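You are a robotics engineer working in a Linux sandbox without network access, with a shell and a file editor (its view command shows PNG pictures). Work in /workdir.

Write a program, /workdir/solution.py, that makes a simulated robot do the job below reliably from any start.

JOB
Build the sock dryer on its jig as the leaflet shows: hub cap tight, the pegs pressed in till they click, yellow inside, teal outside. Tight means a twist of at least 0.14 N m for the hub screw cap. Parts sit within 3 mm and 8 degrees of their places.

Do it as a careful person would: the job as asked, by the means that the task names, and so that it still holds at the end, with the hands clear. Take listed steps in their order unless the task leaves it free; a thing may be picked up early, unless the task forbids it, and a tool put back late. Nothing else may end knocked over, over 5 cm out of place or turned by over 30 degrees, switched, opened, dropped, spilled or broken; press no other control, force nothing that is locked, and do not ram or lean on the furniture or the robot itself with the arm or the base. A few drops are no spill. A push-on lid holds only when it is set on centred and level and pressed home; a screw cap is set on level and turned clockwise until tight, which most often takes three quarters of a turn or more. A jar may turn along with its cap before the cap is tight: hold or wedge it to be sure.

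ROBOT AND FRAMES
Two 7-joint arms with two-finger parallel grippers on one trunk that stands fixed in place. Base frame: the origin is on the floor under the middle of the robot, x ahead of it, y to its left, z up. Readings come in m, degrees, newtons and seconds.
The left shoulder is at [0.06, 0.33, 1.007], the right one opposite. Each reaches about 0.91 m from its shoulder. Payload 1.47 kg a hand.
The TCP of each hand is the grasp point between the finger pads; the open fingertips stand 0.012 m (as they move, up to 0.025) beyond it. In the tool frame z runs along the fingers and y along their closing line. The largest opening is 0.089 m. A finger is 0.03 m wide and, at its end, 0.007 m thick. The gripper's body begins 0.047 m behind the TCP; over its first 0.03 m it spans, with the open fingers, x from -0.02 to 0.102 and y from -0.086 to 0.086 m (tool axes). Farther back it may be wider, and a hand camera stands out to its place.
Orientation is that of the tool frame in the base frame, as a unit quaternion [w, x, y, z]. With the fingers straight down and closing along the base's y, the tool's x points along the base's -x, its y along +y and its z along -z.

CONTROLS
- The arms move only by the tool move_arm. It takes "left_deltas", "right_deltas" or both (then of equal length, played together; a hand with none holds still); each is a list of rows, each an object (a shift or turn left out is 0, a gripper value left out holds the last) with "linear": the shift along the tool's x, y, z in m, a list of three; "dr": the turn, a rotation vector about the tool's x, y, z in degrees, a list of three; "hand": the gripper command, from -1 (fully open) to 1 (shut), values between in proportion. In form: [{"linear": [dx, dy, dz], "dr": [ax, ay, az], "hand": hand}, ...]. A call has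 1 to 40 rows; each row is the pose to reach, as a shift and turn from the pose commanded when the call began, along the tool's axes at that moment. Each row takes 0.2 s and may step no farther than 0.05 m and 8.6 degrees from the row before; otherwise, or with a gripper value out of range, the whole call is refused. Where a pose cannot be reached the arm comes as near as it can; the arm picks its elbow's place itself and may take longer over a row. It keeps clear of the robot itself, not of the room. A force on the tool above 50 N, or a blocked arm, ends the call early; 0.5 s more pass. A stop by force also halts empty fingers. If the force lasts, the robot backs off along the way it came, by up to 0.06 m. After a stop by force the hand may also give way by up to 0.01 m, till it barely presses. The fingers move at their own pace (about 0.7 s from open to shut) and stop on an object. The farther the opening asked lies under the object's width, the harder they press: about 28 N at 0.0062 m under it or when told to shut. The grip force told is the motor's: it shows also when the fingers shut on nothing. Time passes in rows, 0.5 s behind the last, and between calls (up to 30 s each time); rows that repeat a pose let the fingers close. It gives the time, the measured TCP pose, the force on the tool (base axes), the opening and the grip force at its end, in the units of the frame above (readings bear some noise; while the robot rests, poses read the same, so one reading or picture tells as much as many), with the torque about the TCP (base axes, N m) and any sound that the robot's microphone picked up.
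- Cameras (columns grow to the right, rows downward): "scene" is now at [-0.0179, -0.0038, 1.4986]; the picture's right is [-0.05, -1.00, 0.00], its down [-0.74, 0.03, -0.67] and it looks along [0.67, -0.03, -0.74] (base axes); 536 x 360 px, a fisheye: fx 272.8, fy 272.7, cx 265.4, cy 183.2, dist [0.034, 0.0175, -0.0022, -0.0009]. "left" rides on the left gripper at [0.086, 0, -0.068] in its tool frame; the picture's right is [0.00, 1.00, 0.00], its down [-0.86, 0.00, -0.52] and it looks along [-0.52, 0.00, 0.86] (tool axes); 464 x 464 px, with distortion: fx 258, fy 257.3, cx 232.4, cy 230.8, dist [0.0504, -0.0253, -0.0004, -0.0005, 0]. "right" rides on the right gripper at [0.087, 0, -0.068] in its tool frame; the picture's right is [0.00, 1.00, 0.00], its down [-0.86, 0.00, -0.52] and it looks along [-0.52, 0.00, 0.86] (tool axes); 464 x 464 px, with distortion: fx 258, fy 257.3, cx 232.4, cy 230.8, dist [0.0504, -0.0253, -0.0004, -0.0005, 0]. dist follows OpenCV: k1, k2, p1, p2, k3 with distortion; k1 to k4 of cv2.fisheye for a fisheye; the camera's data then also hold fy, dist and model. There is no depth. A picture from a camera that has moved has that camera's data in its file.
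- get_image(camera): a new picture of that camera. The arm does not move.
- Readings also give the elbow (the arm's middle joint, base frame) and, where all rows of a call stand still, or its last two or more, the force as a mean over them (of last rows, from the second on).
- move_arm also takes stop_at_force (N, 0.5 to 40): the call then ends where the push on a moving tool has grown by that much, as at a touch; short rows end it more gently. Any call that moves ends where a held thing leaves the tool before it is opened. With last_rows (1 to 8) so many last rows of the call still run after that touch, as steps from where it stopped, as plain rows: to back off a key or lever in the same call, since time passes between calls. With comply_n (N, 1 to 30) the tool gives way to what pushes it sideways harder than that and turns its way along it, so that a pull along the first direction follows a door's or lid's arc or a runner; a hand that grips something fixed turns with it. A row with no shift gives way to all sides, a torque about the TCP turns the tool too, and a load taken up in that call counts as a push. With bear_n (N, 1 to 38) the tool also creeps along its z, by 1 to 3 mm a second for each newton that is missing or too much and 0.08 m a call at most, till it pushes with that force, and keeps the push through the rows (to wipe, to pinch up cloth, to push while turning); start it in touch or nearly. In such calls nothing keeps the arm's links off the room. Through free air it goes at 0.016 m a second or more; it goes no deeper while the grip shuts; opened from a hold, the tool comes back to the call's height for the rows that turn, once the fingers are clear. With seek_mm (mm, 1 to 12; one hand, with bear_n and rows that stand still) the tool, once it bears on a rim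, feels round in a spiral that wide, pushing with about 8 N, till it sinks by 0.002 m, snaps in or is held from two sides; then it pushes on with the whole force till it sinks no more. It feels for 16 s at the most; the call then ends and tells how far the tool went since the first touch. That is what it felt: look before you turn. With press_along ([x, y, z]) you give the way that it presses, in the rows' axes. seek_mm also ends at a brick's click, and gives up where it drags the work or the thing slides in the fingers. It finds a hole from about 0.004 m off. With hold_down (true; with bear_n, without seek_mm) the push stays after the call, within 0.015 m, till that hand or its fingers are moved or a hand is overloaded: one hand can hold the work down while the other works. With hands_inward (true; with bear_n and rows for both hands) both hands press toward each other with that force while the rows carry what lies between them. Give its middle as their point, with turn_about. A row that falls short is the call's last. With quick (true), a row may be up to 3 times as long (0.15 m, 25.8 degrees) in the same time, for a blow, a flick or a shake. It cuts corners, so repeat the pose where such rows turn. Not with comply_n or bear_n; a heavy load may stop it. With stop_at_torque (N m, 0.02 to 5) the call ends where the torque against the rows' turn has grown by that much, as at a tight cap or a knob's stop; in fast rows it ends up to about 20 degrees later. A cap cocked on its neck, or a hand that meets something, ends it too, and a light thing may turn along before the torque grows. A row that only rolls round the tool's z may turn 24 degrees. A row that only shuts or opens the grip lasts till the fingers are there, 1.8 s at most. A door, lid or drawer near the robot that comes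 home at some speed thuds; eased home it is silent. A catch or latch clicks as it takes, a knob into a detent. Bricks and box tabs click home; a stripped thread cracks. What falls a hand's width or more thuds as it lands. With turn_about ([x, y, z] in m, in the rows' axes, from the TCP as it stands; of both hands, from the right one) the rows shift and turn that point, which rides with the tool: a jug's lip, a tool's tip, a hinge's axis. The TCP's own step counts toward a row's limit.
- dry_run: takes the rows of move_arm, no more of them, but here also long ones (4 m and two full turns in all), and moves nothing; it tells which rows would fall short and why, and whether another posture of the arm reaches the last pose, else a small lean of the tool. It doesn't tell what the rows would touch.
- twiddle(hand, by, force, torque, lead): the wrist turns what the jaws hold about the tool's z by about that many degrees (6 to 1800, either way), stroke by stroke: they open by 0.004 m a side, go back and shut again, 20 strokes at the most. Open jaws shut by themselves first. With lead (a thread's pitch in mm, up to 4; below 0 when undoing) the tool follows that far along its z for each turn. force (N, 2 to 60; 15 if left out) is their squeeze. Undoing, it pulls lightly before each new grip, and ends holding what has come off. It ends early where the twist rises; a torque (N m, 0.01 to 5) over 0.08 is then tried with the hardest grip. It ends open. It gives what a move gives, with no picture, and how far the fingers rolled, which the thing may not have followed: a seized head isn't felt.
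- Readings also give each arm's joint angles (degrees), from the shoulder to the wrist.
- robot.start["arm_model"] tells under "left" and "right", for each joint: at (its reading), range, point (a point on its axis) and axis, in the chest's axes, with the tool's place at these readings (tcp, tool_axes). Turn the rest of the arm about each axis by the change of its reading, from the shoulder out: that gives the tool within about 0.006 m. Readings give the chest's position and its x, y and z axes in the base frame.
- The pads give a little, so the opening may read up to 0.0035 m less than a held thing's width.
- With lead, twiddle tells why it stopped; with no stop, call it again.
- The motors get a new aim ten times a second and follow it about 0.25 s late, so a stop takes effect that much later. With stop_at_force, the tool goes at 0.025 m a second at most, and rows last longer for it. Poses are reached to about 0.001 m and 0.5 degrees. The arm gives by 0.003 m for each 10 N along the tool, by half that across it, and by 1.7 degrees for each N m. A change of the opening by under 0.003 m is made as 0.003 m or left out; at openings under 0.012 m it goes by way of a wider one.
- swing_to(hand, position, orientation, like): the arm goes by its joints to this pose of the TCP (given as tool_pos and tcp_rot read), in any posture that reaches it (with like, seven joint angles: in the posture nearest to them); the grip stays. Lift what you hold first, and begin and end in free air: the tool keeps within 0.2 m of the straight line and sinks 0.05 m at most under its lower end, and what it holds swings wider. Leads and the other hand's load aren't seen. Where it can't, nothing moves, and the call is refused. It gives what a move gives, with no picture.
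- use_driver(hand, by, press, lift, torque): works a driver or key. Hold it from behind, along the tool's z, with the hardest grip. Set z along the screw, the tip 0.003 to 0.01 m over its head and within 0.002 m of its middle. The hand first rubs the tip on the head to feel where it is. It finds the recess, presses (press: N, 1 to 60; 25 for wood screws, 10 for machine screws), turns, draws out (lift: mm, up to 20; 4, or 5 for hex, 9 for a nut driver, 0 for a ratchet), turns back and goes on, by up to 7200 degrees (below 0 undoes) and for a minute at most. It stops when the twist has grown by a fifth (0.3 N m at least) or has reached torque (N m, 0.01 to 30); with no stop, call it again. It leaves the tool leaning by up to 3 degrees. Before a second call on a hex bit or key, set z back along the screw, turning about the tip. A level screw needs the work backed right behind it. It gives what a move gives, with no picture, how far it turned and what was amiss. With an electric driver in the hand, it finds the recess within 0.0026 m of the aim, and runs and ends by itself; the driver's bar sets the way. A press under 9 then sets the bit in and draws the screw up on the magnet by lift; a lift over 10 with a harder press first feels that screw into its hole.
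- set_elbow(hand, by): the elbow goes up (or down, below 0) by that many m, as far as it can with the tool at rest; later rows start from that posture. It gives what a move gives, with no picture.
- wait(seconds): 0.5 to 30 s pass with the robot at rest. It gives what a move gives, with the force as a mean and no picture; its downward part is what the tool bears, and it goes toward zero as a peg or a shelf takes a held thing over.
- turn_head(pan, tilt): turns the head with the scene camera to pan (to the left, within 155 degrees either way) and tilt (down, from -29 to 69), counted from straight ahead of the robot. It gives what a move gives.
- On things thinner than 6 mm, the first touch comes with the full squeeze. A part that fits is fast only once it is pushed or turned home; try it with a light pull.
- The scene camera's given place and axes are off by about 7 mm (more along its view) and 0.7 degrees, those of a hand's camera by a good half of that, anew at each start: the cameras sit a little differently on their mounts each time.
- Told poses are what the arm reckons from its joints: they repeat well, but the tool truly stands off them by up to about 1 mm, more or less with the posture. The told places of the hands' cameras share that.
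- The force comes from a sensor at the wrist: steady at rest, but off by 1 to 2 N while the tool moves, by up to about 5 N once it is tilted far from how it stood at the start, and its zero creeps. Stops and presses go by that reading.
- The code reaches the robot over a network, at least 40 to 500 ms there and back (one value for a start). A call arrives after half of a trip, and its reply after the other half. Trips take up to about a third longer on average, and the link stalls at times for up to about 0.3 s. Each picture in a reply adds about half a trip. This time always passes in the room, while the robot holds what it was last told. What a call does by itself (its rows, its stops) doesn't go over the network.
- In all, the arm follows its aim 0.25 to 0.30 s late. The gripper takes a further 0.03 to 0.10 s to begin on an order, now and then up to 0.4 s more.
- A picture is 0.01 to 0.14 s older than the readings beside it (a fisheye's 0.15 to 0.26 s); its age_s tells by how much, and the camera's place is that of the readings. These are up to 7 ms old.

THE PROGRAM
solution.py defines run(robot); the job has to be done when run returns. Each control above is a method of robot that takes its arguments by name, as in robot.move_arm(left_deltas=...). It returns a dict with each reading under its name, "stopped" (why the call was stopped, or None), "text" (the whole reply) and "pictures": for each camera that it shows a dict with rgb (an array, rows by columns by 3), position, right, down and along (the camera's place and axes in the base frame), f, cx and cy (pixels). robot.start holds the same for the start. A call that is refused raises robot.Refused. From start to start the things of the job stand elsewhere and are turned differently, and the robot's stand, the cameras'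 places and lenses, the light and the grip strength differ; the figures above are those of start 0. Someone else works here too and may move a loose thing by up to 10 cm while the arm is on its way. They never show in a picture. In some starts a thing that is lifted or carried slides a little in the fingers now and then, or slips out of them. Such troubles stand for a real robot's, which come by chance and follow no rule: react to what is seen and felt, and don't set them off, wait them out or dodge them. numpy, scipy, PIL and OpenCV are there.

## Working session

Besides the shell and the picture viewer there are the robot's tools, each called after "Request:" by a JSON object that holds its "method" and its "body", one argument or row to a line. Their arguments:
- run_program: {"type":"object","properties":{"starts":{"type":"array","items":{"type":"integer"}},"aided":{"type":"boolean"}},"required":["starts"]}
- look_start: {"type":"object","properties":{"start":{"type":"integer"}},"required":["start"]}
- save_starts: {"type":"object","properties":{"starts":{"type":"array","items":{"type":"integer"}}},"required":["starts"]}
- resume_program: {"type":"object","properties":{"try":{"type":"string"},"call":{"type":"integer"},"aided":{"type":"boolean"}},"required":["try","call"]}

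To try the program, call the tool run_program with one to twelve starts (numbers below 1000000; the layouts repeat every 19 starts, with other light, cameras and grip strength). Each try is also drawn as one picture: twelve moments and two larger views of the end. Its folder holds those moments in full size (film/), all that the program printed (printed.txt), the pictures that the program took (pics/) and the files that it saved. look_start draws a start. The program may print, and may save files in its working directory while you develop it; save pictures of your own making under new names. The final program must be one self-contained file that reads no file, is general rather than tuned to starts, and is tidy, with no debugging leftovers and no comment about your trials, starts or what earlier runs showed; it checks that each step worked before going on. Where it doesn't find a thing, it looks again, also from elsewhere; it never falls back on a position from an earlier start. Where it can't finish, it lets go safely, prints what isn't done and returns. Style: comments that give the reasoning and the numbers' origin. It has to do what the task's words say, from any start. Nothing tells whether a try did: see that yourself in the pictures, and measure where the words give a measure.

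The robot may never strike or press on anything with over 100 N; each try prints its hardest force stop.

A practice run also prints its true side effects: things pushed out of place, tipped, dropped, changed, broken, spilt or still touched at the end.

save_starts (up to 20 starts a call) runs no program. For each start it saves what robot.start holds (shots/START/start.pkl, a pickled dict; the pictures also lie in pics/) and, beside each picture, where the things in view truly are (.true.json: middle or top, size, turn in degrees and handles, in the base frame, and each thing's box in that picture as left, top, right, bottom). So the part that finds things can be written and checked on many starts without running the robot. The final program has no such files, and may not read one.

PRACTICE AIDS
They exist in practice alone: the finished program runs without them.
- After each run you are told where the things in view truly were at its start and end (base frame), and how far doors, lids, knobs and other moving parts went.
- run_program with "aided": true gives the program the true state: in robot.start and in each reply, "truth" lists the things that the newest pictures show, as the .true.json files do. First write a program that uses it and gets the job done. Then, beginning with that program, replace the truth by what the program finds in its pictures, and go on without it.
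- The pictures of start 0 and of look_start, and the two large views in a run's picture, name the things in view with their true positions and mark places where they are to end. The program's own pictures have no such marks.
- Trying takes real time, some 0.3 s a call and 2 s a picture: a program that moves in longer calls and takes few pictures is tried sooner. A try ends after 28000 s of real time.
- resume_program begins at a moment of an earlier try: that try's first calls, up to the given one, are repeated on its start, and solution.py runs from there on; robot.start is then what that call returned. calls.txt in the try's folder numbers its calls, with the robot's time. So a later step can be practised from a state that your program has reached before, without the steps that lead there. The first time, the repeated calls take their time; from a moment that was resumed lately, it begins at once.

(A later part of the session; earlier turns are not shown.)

```bash
cd /workdir && sed -n 1,430p src/p4_job.py
```

```text
# ---------------------------------------------------------------------------------- the bench

CELL = 5 * MM  # of the map of the table


class Bench:
    """The jig, the table round it and the loose parts on it, as the hands' cameras have seen them."""

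    def __init__(self, robot):
        self.link = Link(robot)
        self.room = Room(min(robot.start[side + '_tool_pos'][2] for side in ('left', 'right')) - 0.15)
        self.hands = [Hand(self.link, side, self.room) for side in ('left', 'right')]
        self.workers = []  # the hands that reach the jig, once their cameras are calibrated
        self.hub, self.bare = None, None
        self.parts, self.holes = [], []  # the loose parts, and where pegs stand or stood in their rack
        self.open = {ARM: list(range(6)), CAP: [0], YELLOW: list(range(6)), TEAL: list(range(6))}  # slots to fill

    def seat(self, kind, slot):
        """Where a part belongs; the cap, where it rests before it is turned."""
        if kind is CAP:
            return self.hub + CAP_SET_ON * UP
        arm = self.hub * level(BOARD * UP + PIN_RADIUS * heading(60 * slot), 60 * slot)
        return arm if kind is ARM else on_socket(arm, kind)

    def park(self, hand, angle=60):
        """Puts a hand out to its side, high above the table and out of the other's way."""
        angle = angle if hand.side == 'left' else -angle
        pose = Pose(hand.shoulder + 0.33 * heading(angle) + 0.05 * UP, tool(angle))
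        if length(hand.pose.p - pose.p) > 20 * MM:
            hand.travel(pose)

    def use(self, hand):
        for other in self.hands:
            if other is not hand:
                self.park(other)
        return hand

    def find_jig(self):
        """The hub's place to about 40 mm, by the head camera."""
        for angle in (60, 90):
            for hand in self.hands:
                self.park(hand, angle)
            for pan in (self.link.readings['head pan, tilt'][0], 0, 45, -45, 90, -90):
                self.link.call('turn_head', pan=pan, tilt=45)
                self.link.call('wait', seconds=0.5)  # the head's pictures lag
                middle = spot_jig(View(self.link.picture('scene')), 0.5 * heading(pan), 0.6,
                                  np.arange(0.6, 0.96, 0.015))
                if middle is not None:
                    return middle
        raise Trouble('the jig is not to be seen')

    def set_up(self):
        middle = self.find_jig()
        self.place_hub(level(middle))
        self.bare = np.zeros(self.cells(0).shape[:2], bool)
        self.bare[:, :len(self.bare) // 2 + round(0.19 / CELL)] = True  # nothing tall stands before the jig's far rim
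        self.map_walls()
        self.bare[:] = False
        views = []
        for hand in sorted(self.hands, key=lambda hand: length(hand.shoulder - middle)):
            view = self.calibrate(hand)
            if view is not None:
                self.workers.append(hand)
                views.append(view)
        if not self.workers:
            raise Trouble('no hand gets a clear look at the hub')
        for view in views:
            self.map_table(view)

    def place_hub(self, hub):
        self.hub = hub
        self.room.table = hub.p[2] + TABLE
        self.room.put('jig', (hub.p, hub.p, BOARD_RADIUS + 1 * MM, hub.p[2] + BOARD))
        self.room.put('hub', (hub.p, hub.p, HUB_RADIUS, hub.p[2]), (hub.p, hub.p, 7 * MM, hub.p[2] + POST_HEIGHT))
        self.room.put('unseen', (hub.p, hub.p, 0.5, hub.p[2]))

    def calibrate(self, hand):
        """Calibrates a hand's camera on the hub; gives its widest view, or None if the hand is no use."""
        azimuth = hand.azimuth(self.hub.p)
        middle, pictures, hubs = self.hub.p, [], []
        for distance, turn, lean in ((0.3, 0, 45), (0.17, 0, 30), (0.17, -60, 30), (0.17, 60, 30), (0.17, 0, 15)):
            pose = hand.viewpoint(middle, distance, azimuth + turn, lean)
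            if pose is None:
                continue
            self.use(hand).grip(FULL_OPENING)
            hand.travel(pose)
            picture = hand.picture()
            if not pictures:
                middle = spot_jig(View(picture), middle, 0.08, middle[2] + BOARD + np.arange(-70, 71, 5) * MM)
                if middle is None:
                    return None
            match = fit_hub(View(picture), middle)
            if match.score > 0.8:
                pictures.append(picture)
                hubs.append(match.value)
                if len(pictures) == 1:
                    middle = match.value.p
                    self.place_hub(self.hub if self.workers else match.value)
        if len(pictures) < 3:
            return None
        match = calibrate([View(picture) for picture in pictures], hubs, hand.camera)
        if match.score < 0.8:
            return None
        hand.mount, hub = match.value
        self.place_hub(self.hub.towards(level(hub.p, self.hub.yaw + wrap(hub.yaw - self.hub.yaw, 60)),
                                        1 / (len(self.workers) + 1)))
        rgb, seen = hand.past_gripper(View(pictures[0], hand.mount)).colours(rim(hub.p + BOARD * UP, 0.1)[None])
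        hand.white = 255 * np.median(rgb[seen], 0) / BOARD_COLOUR
        return hand.past_gripper(View(pictures[0], hand.mount, hand.white))

    # ------------------------------------------------------------------------------ the table

    @property
    def frame(self):
        """On the table under the hub, with x away from the robot."""
        return level(self.hub.p + TABLE * UP, bearing(self.hub.p))

    def cells(self, height):
        return self.frame(grid(height * UP, 0.5, CELL))

    def within(self, radius):
        return np.linalg.norm(self.cells(0) - self.frame.p, axis=-1) < radius

    def past_board(self, view):
        return view.hiding([np.vstack([rim(self.hub.p + height * UP, BOARD_RADIUS) for height in (UNDERSIDE, BOARD)])])

    def map_table(self, view):
        """Notes where the table is seen with nothing on it but parts."""
        rgb, seen = self.past_board(view).colours(self.cells(0))
        self.bare |= seen & (shows(rgb, 'wood') | shows(rgb, 'teal') | shows(rgb, 'yellow'))
        self.map_walls()

    def table_top(self):
        """The cells of bare table, with gaps as narrow as an arm closed, and those under the board."""
        top = self.bare | self.within(BOARD_RADIUS + 25 * MM)
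        return cv2.morphologyEx(np.uint8(top), cv2.MORPH_CLOSE, np.ones((5, 5))) > 0

    def map_walls(self):
        """Beyond the jig, whatever is not bare table may be the leaflet, which stands 0.3 m high."""
        top, cells = self.table_top(), self.cells(0)
        near = len(top) // 2 + round(0.1 / CELL)
        firsts = [cells[row, near + np.argmin(np.r_[top[row:row + 3, near:-1].all(0), False])]
                  for row in range(0, len(top) - 2, 3)]
        ahead, left = self.frame.R.T[:2]
        self.room.put('leaflet', *[(first + CELL * (ahead + left), first + 0.3 * ahead, 2 * CELL, self.room.table + 0.3)
                                   for first in firsts])

    def on_table(self, points):
        """Whether the points all lie over the table, 20 mm from its edges."""
        top = cv2.erode(np.uint8(self.table_top()), np.ones((9, 9)))
        places = self.frame.inverse(points)[None, :, :2] / CELL + len(top) // 2
        return sample(top, places, cv2.INTER_NEAREST).all()

    # ------------------------------------------------------------------------------ loose parts

    def loose(self, kind):
        return [part for part in self.parts if part.kind is kind]

    def from_rim(self, points):
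        """How far points lie outside the board's outline."""
        return np.linalg.norm((points - self.hub.p)[..., :2], axis=-1) - BOARD_RADIUS

    def on_board(self, point):
        return point[2] > self.hub.p[2] + BOARD - 10 * MM

    def under(self, part):
        return ('table', 'jig') if self.on_board(part.middle) else ('table',)

    def move_part(self, part, pose):
        part.pose = pose
        if part not in self.parts:
            self.parts.append(part)
        self.room.put(part, *part.kind.solids(pose))

    def remove_part(self, part):
        self.parts.remove(part)
        self.room.forget(part)

    def showing(self, view, place):
        """A view without the board, if that may hide a place."""
        return view if self.on_board(place) else self.past_board(view)

    def clues(self, views, kind, place):
        """What views tell of a missing part at the level of a place; known things of its colour do not count."""
        known = self.parts + [Part(other, self.seat(other, slot)) for other, slots in self.open.items()
                              for slot in range(1 if other is CAP else 6) if slot not in slots]
        alike = [part.skin[:, :3] for part in known if part.kind.colour == kind.colour]
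        if kind is ARM:
            alike.append(self.hub(drum(0, HUB_RADIUS / MM, BOARD / MM, POST_HEIGHT / MM)))
        return [clue(self.showing(view, place).hiding(alike), kind.colour) for view in views]

    def spot_parts(self, view):
        """All the loose parts in a view, each with how well it is seen."""
        table, low = self.frame.p, self.past_board(view)
        matches = [(ARM, match) for match in spot_arms(low, table, 0.48)]
        matches += [(CAP, match) for match in spot_caps(low, table, 0.48)]
        matches += [(kind, match) for kind in PEGS
                    for match in spot_pegs(view, table + PEG_IN_RACK * UP, 0.45, kind.colour)
                    if length((match.value.p - table)[:2]) > BOARD_RADIUS]
        return [(match.score * match.seen / length(match.value.p - view.pose.p), Part(kind, match.value))
                for kind, match in matches]

    def look_at(self, target, distance, turn=0, lean=30):
        """The nearest hand's view of a target, or None.  At a lean of 30 its camera looks straight down."""
        hand = min(self.workers, key=lambda hand: length(hand.shoulder - target))
        pose = hand.viewpoint(target, distance, hand.azimuth(target) + turn, lean)
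        if pose is not None:
            self.use(hand).grip(FULL_OPENING)
            hand.travel(pose)
            return hand.look()

    def survey(self):
        """Looks at the table all round the jig, and notes the loose parts afresh; gives the views."""
        self.room.put('unseen', (self.hub.p, self.hub.p, 0.5, self.hub.p[2]))
        views = []
        for angle in (-135, -90, -50, 135, 90, 50):
            if view := self.look_at(self.frame(0.28 * heading(angle)), 0.32):
                self.map_table(view)
                views.append(view)
        for part in list(self.parts):
            self.remove_part(part)
        for _, part in sorted((pair for view in views for pair in self.spot_parts(view)), key=lambda pair: -pair[0]):
            # Seen along its length, a peg that lies looks like one that stands elsewhere.
            ghost = (part.stands and len(self.holes) >= 12
                     and min(length(hole - part.pose.p) for hole in self.holes) > 6 * MM)
            others = set(self.room.solids) - set(self.parts) | {'table'}
            if not ghost and self.room.gap(np.r_[part.middle, 0][None], others) > 0:
                self.move_part(part, part.pose)
                if part.stands:
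                    self.note_hole(part)
        self.room.forget('unseen')
        return views

    def note_hole(self, peg):
        self.holes = [hole for hole in self.holes if length(hole - peg.pose.p) > 20 * MM] + [peg.pose.p]
        middle, sides, yaw = cv2.minAreaRect(np.float32(self.holes)[:, :2] / MM)
        frame, halves = level(np.r_[middle, 0] * MM, yaw), np.array(sides) / 2 * MM
        # The rack's plate is 15 mm high and reaches 15 mm beyond the holes; its low flanges reach 11 mm farther.
        self.room.put('rack', *slab(frame, *halves + 16 * MM, 4 * MM, self.room.table + 16 * MM),
                      *slab(frame, *halves + 28 * MM, 12 * MM, self.room.table + 5 * MM))

    def traces(self, views, kind, floor):
        """Strengths and places of what the views show of a missing part on the table or the board."""
        # Cells at the very edge are left out: behind them stands the white leaflet.
        top = self.table_top() if floor == TABLE else self.within(BOARD_RADIUS)
        cells = self.cells(floor - TABLE)
        return blobs(self.clues(views, kind, cells[0, 0]), cells, cv2.erode(np.uint8(top), np.ones((3, 3))))

    def seek(self, kind, views):
        """Searches the views for a missing part, in any attitude, and looks closer at the likeliest places."""
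        found = sorted(self.traces(views, kind, TABLE) + self.traces(views, kind, BOARD), key=lambda blob: -blob[0])
        return any(self.examine(kind, place) for _, place in found[:3])

    def examine(self, kind, place):
        """Looks from several sides at a place on the table or the board; tells whether such a part lies there."""
        self.room.put('unseen', (place, place, 90 * MM, place[2] + 35 * MM))
        # Near the board, views from farther out see in under its rim.
        outwards = 0 if self.on_board(place) else np.clip(1.5 * (60 * MM - self.from_rim(place)), 0, 0.12)
        target = place + outwards * heading(bearing(place - self.hub.p))
        views = [self.look_at(target, 0.22, turn, lean) or self.look_at(target, 0.3, turn, lean)
                 for turn, lean in ((0, 30), (0, 0), (-75, 55), (0, 55), (75, 55))]
        self.room.forget('unseen')
        views, floor = list(filter(None, views)), BOARD if self.on_board(place) else TABLE
        near = [at for _, at in self.traces(views, kind, floor) if length(at - place) < 0.1] if len(views) > 1 else []
        if not near:
            return False
        match = spot_fallen(self.clues(views, kind, place), kind, near[0])
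        if match.score < 0.6 or match.seen < 0.25 or match.value(kind.middle)[2] > near[0][2] + 45 * MM:
            return False
        self.move_part(Part(kind, match.value), match.value)
        return True


# ---------------------------------------------------------------------------------- the job

Plan = collections.namedtuple('Plan', 'hand part held slot turn')


class Job(Bench):
    """The building of the dryer."""

    def __init__(self, robot):
        super().__init__(robot)
        self.tight = False
        self.flaws = []
        self.troubles = 0  # since the last part was fitted
        self.dice = np.random.default_rng(0)

    # ------------------------------------------------------------------------------ planning

    def lifts_clear(self, part):
        return self.room.gap(part.skin, (part, 'rack', *self.under(part))) > 3 * MM

    def plan(self, kind):
        """The easiest way to bring a part of this kind to an open place, or None.

        Near parts go first, which clears the way to the others; and each part goes to the hardest place
        that it can be brought to.  After troubles, chance varies the choice."""
        pairs = itertools.product(self.loose(kind), self.workers)
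        for part, hand in sorted(pairs, key=lambda pair: length(pair[0].middle - pair[1].shoulder)):
            if part.fallen or not self.lifts_clear(part):
                continue
            options = collections.defaultdict(list)
            for grip in part.grips():
                taking = hand.effort(grip, kind.opening, [part])
                if taking < np.inf:
                    held = grip.inverse * part.pose
                    for slot, turn in itertools.product(self.open[kind], kind.turns):
                        pose = self.seat(kind, slot) * level([0, 0, 0], turn) * held.inverse
                        effort = (taking + hand.effort(pose, kind.opening, rise=28 * MM + part.slack / 2)
                                  + self.troubles * self.dice.random())
                        options[slot].append((effort, grip, pose, Plan(hand, part, held, slot, turn)))
            best = [next((option for option in sorted(ways, key=lambda option: option[0])[:30] if option[0] < np.inf
                          and all(hand.posture(pose) is not None for pose in option[1:3])), None)
                    for ways in options.values()]
            if any(best):
                return max(filter(None, best), key=lambda option: option[0])[3]

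    # ------------------------------------------------------------------------------ taking

    def measure(self, hand, part, pose):
        """Looks at a part from above a pose of the tool; tells whether it lies where it was thought to."""
        kind = part.kind
        hand.travel(hand.vantage(pose, part.pose(kind.corners if part.fallen else kind.edges[:, :3])))
        view = hand.look()
        self.remove_part(part)
        if part.fallen:
            clues = self.clues([view], kind, part.middle)
            match = shape_match(clues, kind, fit_shape(clues, kind, part.pose, STEPS[:3])[1])
        else:
            match = part.refit(self.showing(view, part.middle))
        # An arm on its back shows three quarters of the edges of an upright one.
        there = match.seen > 0.3 and match.score > (0.8 if kind is ARM and not part.fallen else 0.5)
        change = part.pose.inverse * match.value
        self.move_part(part, match.value if there else part.pose)
        if not there:
            raise Trouble(f'the {kind.name} is not where it was')
        if part.stands and not part.fallen:
            self.note_hole(part)
        return length(change.p) < 5 * MM and length(rotvec(change.R)) < 4

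    def take(self, hand, part, held):
        """Grips a part so that it has this pose in the tool frame; tells whether it did."""
        kind = part.kind
        self.use(hand).grip(kind.opening)
        if not self.measure(hand, part, part.pose * held.inverse):
            return False
        grip = part.pose * held.inverse
        top = max(solid[3] for solid in kind.solids(part.pose))
        above = top + 6 * MM - grip(gripper_hull(kind.opening)[:, :3])[:, 2].min()
        hand.travel(hand.raised(grip, above + 4 * MM))
        hand.move(grip, careful=True)
        hand.grip(0)
        if not part.fills(hand.opening):
            hand.grip(kind.opening)
            raise Trouble(f'the fingers missed the {kind.name}')
        self.remove_part(part)
        hand.part, hand.held = part, hand.pose.inverse * part.pose
        hand.held.p[1] -= hand.held(kind.handles[0])[1]  # the fingers centre it
        return True

    def lift(self, hand):
        """Lifts the part a little, too little to catch under the board, and puts it back if it is held amiss."""
        grip = hand.aim
        hand.move(grip + 28 * MM * UP, careful=True)
        try:
            self.check_hold(hand, hand.look())
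        except Trouble:
            hand.touch(grip, 0)
            self.let_go(hand)
            raise

    def let_go(self, hand):
        """Opens the fingers and draws them up, clear of the part; if one is under it, back first."""
        kind, hand.part = hand.part.kind, None
        hand.grip(kind.opening)
        if abs(hand.pose.R[2, 1]) > 0.7:
            hand.move(hand.pose * Pose(-35 * MM * UP), careful=True)
        hand.move(hand.raised(hand.pose, 14 * MM), careful=True)
        hand.move(hand.raised(hand.pose, 26 * MM))

    def check_hold(self, hand, view):
        """Makes sure that the part is still in the fingers, and notes how it lies there."""
        kind = hand.part.kind
        if not hand.part.fills(hand.opening):
            raise Trouble(f'the {kind.name} has slipped out of the fingers')
        pose = view.told * hand.camera.inverse
        if kind is ARM:  # when it slides, it tilts about the middle of the pads
            pads = Pose([0, 0, 20 * MM])
            guesses = [pads * Pose(R=rot([0, tilt, 0])) * pads.inverse * hand.held for tilt in (0, -3, 3, -6, 6, -9, 9)]
            match = max((fit_pose([view], 'white', ARM_EDGES, pose * guess, (3, 0.5, 2, 0, 3, 0.5), (5, 3, 2, 1.5))
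                         for guess in guesses), key=lambda match: match.score)
            # Shifted by one socket, most of an arm's edges fit as well as before; its ends do not.
            if min(match.score, fit_pose([view], 'white', ARM_ENDS, match.value, np.zeros(6), [1.5]).score) < 0.6:
                raise Trouble('the arm does not lie in the fingers as it should')
        elif kind is CAP:
            match = fit_pose([view], 'teal', CAP_EDGES, pose * hand.held, (2, 2, 1, 0, 0, 0))
        else:
            return
        if match.score > 0.6:
            hand.held = pose.inverse * match.value

    # ------------------------------------------------------------------------------ fallen parts

    def ways(self, part, grips, goals):
        """Hands, holds and goals by which a part can be carried to one of the goals; easy ones first."""
        opening = part.kind.opening
        takings = [(hand.effort(grip, opening, [part]) + self.troubles * self.dice.random(), hand, grip)
                   for hand in self.workers for grip in grips]
        for taking, hand, grip in sorted(takings, key=lambda option: option[0]):
            if taking < np.inf and hand.posture(grip) is not None:
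                held = grip.inverse * part.pose
                efforts = [hand.effort(goal * held.inverse, opening, [part]) for goal in goals]
                for index in np.argsort(efforts)[:8]:
                    if efforts[index] < np.inf and hand.posture(goals[index] * held.inverse) is not None:
                        yield hand, held, goals[index]

    def roomy(self, part, poses, skip=()):
        """Those of the poses at which a part would have room for the fingers all round it."""
        return [pose for pose in poses
                if self.room.gap(balls(pose, part.kind.skin), (part, 'table', *skip)) > 20 * MM]

    def in_rack(self, peg):
        return self.roomy(peg, [level(hole, yaw) for hole in self.holes for yaw in range(0, 360, 20)], ['rack'])

    def rightings(self, part):
        """Poses that are a quarter turn nearer to upright than that of a part on its side or its back.

        A peg is stood in the rack.  An arm is rolled, which brings one finger under it; so it is laid on
        the board with its tip end, from 78 mm on, out over the rim."""
```

```bash
cd /workdir && sed -n 430,842p src/p4_job.py
```

```text
        the board with its tip end, from 78 mm on, out over the rim."""
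        if part.askew or not part.fallen:
            return []
        if part.kind in PEGS:
            return self.in_rack(part)
        rests = ARM.rests[1:3] if part.rest is ARM.rests[3] else ARM.rests[:1]
        middle = BOARD_RADIUS - 78 * MM + ARM_MIDDLE
        return self.roomy(part, [level(self.hub.p + BOARD * UP + middle * heading(angle), angle) * rest
                                 for angle in range(0, 360, 10) for rest in rests], ['jig'])

    def spots(self, part):
        """Poses in easy reach at which a part can rest in the attitude that it has."""
        if part.stands:
            return self.in_rack(part)
        poses = [level(place, yaw) * part.rest for place in self.cells(0)[::12, ::12].reshape(-1, 3)
                 for yaw in range(0, 360, 30) if self.on_table(place[None])]
        return [pose for pose in poses
                if self.awkwardness(part, pose) == 0 and self.on_table(pose(part.kind.corners))]

    def leads_on(self, part, goal):
        """Whether a part could be brought a step farther from a goal."""
        pose, kind = part.pose, part.kind
        self.move_part(part, goal)
        if part.fallen:
            ways = self.ways(part, part.rough_grips(), self.rightings(part))
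        else:
            ways = self.ways(part, part.grips(), [self.seat(kind, slot) * level([0, 0, 0], turn)
                                                  for slot in self.open[kind] for turn in kind.turns])
        way = next(ways, None)
        self.move_part(part, pose)
        return way is not None

    def relay(self, part):
        """Rights a part, or carries it to where it can be righted or taken; tells whether there was a way."""
        if self.room.gap(part.skin, set(self.room.solids) - {'jig'} | set(self.under(part))) < 3 * MM:
            return False  # it reaches under the board
        for goals in (self.rightings, self.spots):
            ways = itertools.islice(self.ways(part, part.rough_grips(), goals(part)), 40)
            for hand, held, goal in ways:
                if self.leads_on(part, goal):
                    if self.take(hand, part, held):
                        askew = part.askew
                        hand.move(hand.aim + 28 * MM * UP, careful=True)
                        self.set_down(hand, goal)
                        if askew:  # then it is not known how it lay in the fingers
                            self.find_again(part, goal)
                    return True
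        return False

    def set_down(self, hand, goal):
        """Puts the part in the fingers down loose, at a goal on the table or the board, or in the rack."""
        part, pose = hand.part, goal * hand.held.inverse
        if not Part(part.kind, goal).stands:
            hand.touch(self.lower(hand, pose, 16 * MM), 4 * MM)
        elif not any(hand.feel(self.lower(hand, pose + aside * MM * pose.R[:, 1], STUD_LENGTH + 6 * MM), 6 * MM)
                     for aside in (0, 2, -2)):  # a hole takes a stud that is up to 1.5 mm off
            raise Trouble(f'the {part.kind.name} does not go into the rack')
        self.let_go(hand)
        self.move_part(part, goal)

    # ------------------------------------------------------------------------------ shifting

    def awkwardness(self, part, pose):
        """How far a part at a pose is from lying in easy reach with room round it."""
        skin = balls(pose, part.kind.skin)
        point = pose(part.kind.handles[0])
        # Upright, the tool reaches 0.71 m; the round cap can be taken with the tool leaning outwards.
        far = min(length((point - hand.shoulder)[:2]) for hand in self.workers) - (0.8 if part.kind is CAP else 0.66)
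        return (max(0, far) + (0 if self.on_board(point) else 2 * max(0, 60 * MM - self.from_rim(skin[:, :3]).min()))
                + 2 * max(0, 22 * MM - self.room.gap(skin, (part, 'table', 'jig'))))

    def slides(self, part, end):
        """Whether a part can slide to a pose without meeting anything or getting farther under the board."""
        way = [balls(pose, part.kind.skin) for pose in [part.pose] + between(part.pose, end, 10 * MM, 5)]
        gaps = [self.room.gap(skin, (part, *self.under(part))) for skin in way]
        stays = (self.from_rim(end(part.kind.middle)) < -20 * MM if self.on_board(part.middle)
                 else self.on_table(way[-1][:, :3]))
        return stays and min(gaps) >= min(gaps[0] - 0.5 * MM, 4 * MM)

    def reaches(self, hand, poses, part):
        """Whether the shut fingers can come to a part by these poses; they may reach in under the board."""
        hull = np.vstack([balls(pose, gripper_hull(0)) for pose in poses])
        height = hull[:, 2] - self.hub.p[2]
        gaps = np.max([self.from_rim(hull[:, :3]), height - BOARD, UNDERSIDE - height], 0) - hull[:, 3]
        return gaps.min() > 3 * MM and hand.fits(poses, 0, [part, 'jig'], gap=2 * MM)

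    def fingertips(self, part):
        """Poses in which the shut fingers' lowest edge rests on top of a part, the easiest first."""
        hull, found = gripper_hull(0)[:, :3], []
        for hand in self.workers:
            azimuth = hand.azimuth(part.middle)
            if part.kind is CAP:
                spots = [part.pose.p + CAP_HEIGHT * UP - 9 * MM * heading(angle)
                         for angle in (azimuth, bearing(self.hub.p - part.middle))]
            else:  # what lies under the board may only be reached at its outer end
                ends = [(0, 0, -8 * MM), (0, 0, -49 * MM)] if part.kind in PEGS else []
                spots = part.pose([*part.kind.handles, *ends]) + BAR_TOP / 2 * UP
            for askew, lean, spin in itertools.product((0, -15, 15, -30, 30, -50, 50, -70, 70),
                                                       (0, 12, 24, 35, 45, 52, 58), range(-90, 91, 30)):
                R = tool(azimuth + askew, lean) @ rot(spin * UP)
                heights = hull @ R[2]
                for index, spot in enumerate(spots):
                    pose = Pose(spot - R @ hull[heights < heights.min() + 0.1 * MM].mean(0), R)
                    effort = hand.effort(pose, 0, [part, 'jig'], rise=0) + abs(askew) / 100 + 2 * (index > 1)
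                    if effort < np.inf and self.reaches(hand, [pose], part):
                        # By chance it varies, so that a touch that slips is not tried over and over.
                        found.append((effort + part.fallen * self.dice.random(), hand, pose))
        return [(hand, pose) for _, hand, pose in sorted(found, key=lambda way: way[0])]

    def shift(self, kind):
        """Slides a part that cannot be taken where it lies, by the way that gains the most."""
        parts, options = self.loose(kind), []
        for part in (part for part in parts if not part.stands):
            now = self.awkwardness(part, part.pose)
            for angle, distance in itertools.product(range(0, 360, 10), np.array([20, 40, 65, 90, 130, 180]) * MM):
                way = distance * heading(angle)
                after = self.awkwardness(part, part.pose + way) + 0.1 * distance
                # Where no way gains anything, the next best one still changes what there is to choose from.
                options.append((after > now - 5 * MM, now, after, part, way))
        fingertips = functools.cache(self.fingertips)
        for *_, part, way in sorted(options, key=lambda option: option[:3]):
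            # A fallen part may lag behind by half the way, and the fingers are not to run off its end.
            drag = way * min(1, 45 * MM / length(way)) if part.fallen else way
            for hand, start in fingertips(part) if self.slides(part, part.pose + way) else []:
                back = 25 * MM if hand.gap(start, 0, [part]) > 0 else 80 * MM  # from under the board
                stops = [hand.backed(start, back), start, start + drag, hand.backed(start + drag, back)]
                if (all(self.reaches(hand, between(*leg, 12 * MM, 1), part) for leg in itertools.pairwise(stops))
                        and all(hand.fits([pose], 0, [part]) and hand.posture(pose) is not None for pose in stops[::3])):
                    return self.slide(self.use(hand), part, start, drag, back)
        raise Trouble(f'no {kind.name} lies where it can be taken' if parts else f'no {kind.name} is in sight')

    def slide(self, hand, part, start, way, back):
        """Presses on a part with some 3 N and draws it along: the fingers grip it better than the table does."""
        hand.grip(0)
        before = part.middle
        if not part.fallen and not self.measure(hand, part, start):
            return
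        # Pressed behind its middle, a narrow arm does not tip over.
        start = start + (part.middle - before - 2.5 * MM * way / length(way))
        hand.travel(hand.backed(start, back))
        if not hand.line(hand.backed(start, 0), 5 * MM, stop_at_force=6) and hand.touch(start, 6 * MM) > -4 * MM:
            hand.play([hand.pose + -2 * MM * UP])
            hand.line(hand.aim + way, 5 * MM, stop_at_force=10)
        out = hand.backed(hand.pose, back)
        hand.line(hand.backed(hand.pose, 0))
        hand.move(out, careful=True)
        self.find_again(part, part.pose + way)

    def find_again(self, part, pose):
        """Looks for a part that should now lie about at a pose."""
        self.move_part(part, pose)
        if part.fallen or self.on_board(part.middle):
            self.remove_part(part)
            if self.examine(part.kind, part.middle):
                return
        elif view := self.look_at(part.middle, 0.26):
            for _, found in self.spot_parts(view):
                nearest = min(self.parts, key=lambda known: length(known.middle - found.middle))
                if nearest is part and found.kind is part.kind:
                    return self.move_part(part, found.pose)
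        raise Trouble(f'the {part.kind.name} is not where it was put')

    # ------------------------------------------------------------------------------ fitting

    def fit_one(self, kind):
        """Fits one more part of a kind, or makes one ready for that."""
        if any(self.relay(part) for part in self.loose(kind) if part.fallen):
            return
        plan = self.plan(kind)
        if plan is None:
            if not any(self.relay(part) for part in self.loose(kind)
                       if not part.fallen and (part.stands or self.on_board(part.middle))):
                self.shift(kind)
        elif self.take(plan.hand, plan.part, plan.held):
            self.lift(plan.hand)
            fitter = {ARM: self.seat_arm, CAP: self.set_cap}.get(kind, self.press_peg)
            fitter(plan.hand, plan.slot, level([0, 0, 0], plan.turn))

    def note_fitted(self, kind, slot):
        self.open[kind].remove(slot)
        self.troubles = 0
        self.room.put((kind, slot), *kind.solids(self.seat(kind, slot)))

    def bring(self, hand, seat, points):
        """Carries the part to where the points are in sight, near its seat; gives the view from there."""
        hand.travel(hand.vantage(seat * hand.held.inverse, points))
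        view = hand.look()
        self.check_hold(hand, view)
        return hand.past_load(view)

    def hub_shift(self, hand, seat):
        """How far the hub is from its mean place for this hand, as it has play and the arm has errors."""
        view = self.bring(hand, seat, self.hub(HUB_EDGES[:, :3]))
        match = fit_pose([view], 'white', HUB_EDGES, self.hub, (2, 2, 0.8, 0, 0, 0.2))
        if match.score < 0.5:
            raise Trouble('the hub is not seen well')
        return match.value.p - self.hub.p

    def placing(self, hand, seat):
        """The tool's pose that puts the part in the fingers at a seat."""
        pose = seat * hand.held.inverse
        if not hand.fits([pose], hand.opening, [(CAP, 0)], gap=0):
            raise Trouble(f'the {hand.part.kind.name} is held so that it cannot be fitted')
        return pose

    def lower(self, hand, pose, height):
        """Brings the tool exactly over a pose, to a height; gives that pose for the part as it now hangs."""
        part = hand.part
        hand.travel(hand.raised(pose, height + part.slack + 12 * MM))
        hand.move(hand.raised(pose, height + part.slack), careful=True)
        if part.slack and hand.line(pose + height * UP, 2 * MM, stop_at_force=4):
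            slid = hand.pose.p[2] - pose.p[2] - height + 8 * MM  # 6 mm of air, 2 mm into the hole's mouth
            hand.held, pose = hand.held * Pose(-slid * UP), pose + slid * UP
        return pose

    def seat_arm(self, hand, slot, turn):
        seat = self.seat(ARM, slot)
        seat = seat + self.hub_shift(hand, seat)
        pose = self.lower(hand, self.placing(hand, seat), ARM_HEIGHT + 3 * MM)
        hand.feel(pose, 2 * MM)
        if hand.pose.p[2] > pose.p[2] + 4 * MM:
            raise Trouble('the arm does not go down on its pin')
        self.let_go(hand)
        match = fit_pose([hand.look()], 'white', ARM_EDGES, seat, (1.5, 1.5, 1.5, 0, 1, 2))
        # The hub has 3 mm of play; an arm that is not on its pin stands at least 6 mm higher.
        if match.score < 0.6 or np.any(np.abs(match.value.p - seat.p) > np.array([5, 5, 3]) * MM):
            raise Trouble('the arm does not lie in its slot')
        self.note_fitted(ARM, slot)

    def set_cap(self, hand, slot, turn):
        seat = self.seat(CAP, slot) * turn
        seat = seat + self.hub_shift(hand, seat)
        # On top of the post it would stand 4 mm higher.
        if not hand.feel(self.lower(hand, self.placing(hand, seat), 9 * MM), 2.5 * MM):
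            raise Trouble('the cap does not go onto its post')
        self.note_fitted(CAP, slot)
        self.let_go(hand)

    def press_peg(self, hand, slot, turn):
        kind, line = hand.part.kind, self.seat(ARM, slot)
        socket = arc(SOCKETS[kind is TEAL] / MM, 15, 10)[:, :3]
        view = self.bring(hand, on_socket(line, kind) * turn, line(np.vstack([socket] * 12 + [BAR_EDGES[:, :3]])))
        arm = self.fit_seated_arm(view, slot)
        pose = self.lower(hand, self.placing(hand, on_socket(arm, kind) * turn), STUD_LENGTH + 6 * MM)
        if not hand.feel(pose, STUD_LENGTH - 1 * MM):
            raise Trouble(f'the {kind.name} does not find its socket')
        height, rest = hand.pose.p[2], hand.force[2]
        snapped = hand.press(pose)
        stuck = hand.force[2] - rest > 15 and hand.pose.p[2] < height - 1.5 * MM
        # The arm can still swing on its pin: while the push eases, the peg brings it onto its line.
        hand.ease(line * arm.inverse * pose if snapped else pose)
        if not snapped and not stuck:
            raise Trouble(f'the {kind.name} does not go into its socket')
        if not snapped:  # it sticks part way in, and a pull would lift the whole dryer off its jig
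            self.flaws.append(f'a {kind.name} stands in its socket but has not clicked')
        self.note_fitted(kind, slot)
        self.let_go(hand)

    def fit_seated_arm(self, view, slot):
        """The pose of an arm in the hub, which lets it swing by 6 degrees."""
        line = self.seat(ARM, slot)
        pegs = [self.seat(kind, slot)(kind.skin[:, :3]) for kind in PEGS if slot not in self.open[kind]]
        view = view.hiding(pegs + [self.hub(CAP.skin[:, :3])])
        guess = search(view, 'white', BAR_EDGES, line, (3, 9, 6), (1, 1, 1))
        start = np.r_[np.zeros(5), wrap(guess.yaw - line.yaw)]
        start[:2] = line.inverse(guess.p)[:2] / MM
        match = fit([view], 'white', lambda x: [placed(ARM_EDGES, view.pose.inverse * line * offset(x))],
                    (2, 1.5, 0.8, 0, 0, 3), (3, 2, 1.5), start)
        if match.score < 0.5 or match.seen < 0.15:
            raise Trouble('the arm in the hub is not seen well')
        return line * offset(match.value)

    # ------------------------------------------------------------------------------ the cap

    def tighten(self):
        """Turns the cap down in strokes with the hand that needs to lean least."""
        def at(hand, cap, angle, lean):  # the fingertips keep 3 mm over the flange, or they would turn it back
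            return pinch(cap + 5 * MM * UP, hand.azimuth(cap) + angle, lean, CAP.width)

        cap = self.seat(CAP, 0).p
        ways = [(lean - sweep / 2, hand, lean, sweep) for hand in self.workers for lean in range(0, 46, 3)
                for sweep in (54, 39, 24) if all(hand.effort(at(hand, cap, angle, lean), CAP.opening, [(CAP, 0)]) < np.inf
                                                 for angle in (-sweep, 0, sweep))]
        if not ways:
            raise Trouble('no hand can turn the cap')
        _, hand, lean, sweep = min(ways, key=lambda way: way[0])
        self.use(hand).grip(CAP.opening)
        turned = 0
        while turned < 6 * 360:  # it takes about three turns
            hand.travel(hand.vantage(at(hand, cap, 0, lean), cap + CAP_EDGES[:, :3]))
            match = fit_pose([hand.look()], 'teal', CAP_EDGES, level(cap), (2, 2, 3, 0, 0, 0), (6, 4, 2, 1.5))
            if match.score < 0.6:
                raise Trouble('the cap is not on its post')
            cap, angle = match.value.p, 0
            hand.travel(hand.raised(at(hand, cap, 0, lean), 30 * MM))
            if hand.line(at(hand, cap, 0, lean), 4 * MM, stop_at_force=4):  # the picture tells the height badly
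                cap = cap + (hand.pose.p[2] - at(hand, cap, 0, lean).p[2] + 3 * MM) * UP
            hand.move(at(hand, cap, 0, lean))
            for _ in range(360 // (2 * sweep)):
                hand.play([at(hand, cap, step, lean) for step in np.linspace(angle, sweep, 17)[1:]])
                hand.grip(0)
                if abs(hand.opening - CAP.width) > 2.5 * MM:
                    raise Trouble('the fingers missed the cap')
                rest = hand.reading('ft_torque')[2]
                stopped = hand.play([at(hand, cap, step, lean) for step in np.arange(sweep - 3, -sweep - 1, -3)],
                                    stop_at_torque=0.12)
                angle = wrap(hand.pose.yaw - hand.azimuth(cap)) if stopped else -sweep
                for _ in range(12 if stopped else 0):
                    angle -= 1.5
                    hand.play([at(hand, cap, angle, lean)])
                    self.tight = hand.reading('ft_torque')[2] - rest > 0.19
                    if self.tight:
                        hand.play([hand.pose])
                        break
                turned += sweep - angle
                hand.grip(CAP.opening)
                if self.tight:
                    break
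            hand.move(hand.raised(hand.aim, 30 * MM))
            if self.tight:
                return self.room.put((CAP, 0), *CAP.solids(self.hub))
        raise Trouble('the cap does not get tight')

    # ------------------------------------------------------------------------------ the whole

    def free(self, hand):
        """Takes a hand back from what it touches, and puts down what it holds: if it can, where that came from."""
        hand.aim = hand.pose
        if hand.part is not None and not hand.part.fills(hand.opening):
            hand.part = None
        if hand.part is None and hand.reading('grip_force') > 5:
            hand.grip(hand.opening + 12 * MM)
        if hand.gap(hand.pose, hand.opening, load=hand.load) < 20 * MM:
            hand.move(hand.raised(hand.pose, 30 * MM), careful=True)
        if hand.part is not None:
            try:
                self.set_down(hand, hand.part.pose)
            except Trouble:
                if hand.part is None or not hand.part.fills(hand.opening):
                    raise
                hand.touch(Pose(np.r_[hand.pose.p[:2], self.room.table], hand.pose.R), 0)
                self.let_go(hand)

    def recover(self):
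        """After a trouble, frees the hands and looks at everything afresh."""
        for hand in self.workers:
            self.free(hand)
        views = self.survey()
        missing = [kind for kind, slots in self.open.items() for _ in range(len(slots) - len(self.loose(kind)))]
        if missing:  # then the board and the table before it count too
            views += filter(None, [self.look_at(self.frame([x, y, BOARD - TABLE]), 0.3)
                                   for x, y in ((-0.2, -0.08), (0, -0.08), (0, 0.08), (-0.2, 0.08))])
        for kind in missing[:3]:
            self.seek(kind, views)

    def persist(self, step, done):
        """Repeats a step until it is done, with a fresh look after each trouble."""
        muddled = False
        for _ in range(60):
            try:
                if muddled:
                    self.recover()
                    muddled = False
                if done():
                    return
                step()
            except Trouble as trouble:
                self.troubles += 1
                if self.troubles > 5:
                    raise
                print(f'Looking again, as {trouble}.')
                muddled = True
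        raise Trouble('it makes no headway')

    def prepare(self):
        self.set_up()
        self.survey()

    def build(self):
        self.prepare()
        for kind in (ARM, CAP, YELLOW, TEAL):
            self.persist(lambda: self.fit_one(kind), lambda: not self.open[kind])
            if kind is CAP:
                self.persist(self.tighten, lambda: self.tight)

    def withdraw(self):
        """Leaves the hands empty and clear of the work."""
        for hand in self.hands:
            try:
                self.free(hand)
                self.park(hand)
            except Trouble as trouble:
                print(f'The {hand.side} hand stays where it is, as {trouble}.')

    def undone(self):
        return ([f'{len(slots)} x {kind.name} still to be fitted' for kind, slots in self.open.items() if slots]
                + ['the cap is not tight'] * (not self.tight) + self.flaws)


def on_socket(arm, kind):
    """The pose of a peg that is home in its socket of an arm."""
    return arm * Pose([SOCKETS[kind is TEAL], 0, SOCKET_TOP + PEG_LENGTH - STUD_LENGTH])


def run(robot):
    job = Job(robot)
    try:
        job.build()
    except Trouble as trouble:
        print(f'Giving up, as {trouble}.')
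    job.withdraw()
    undone = job.undone()
    print(f'Not done: {"; ".join(undone)}.' if undone else 'The sock dryer is built.')
```

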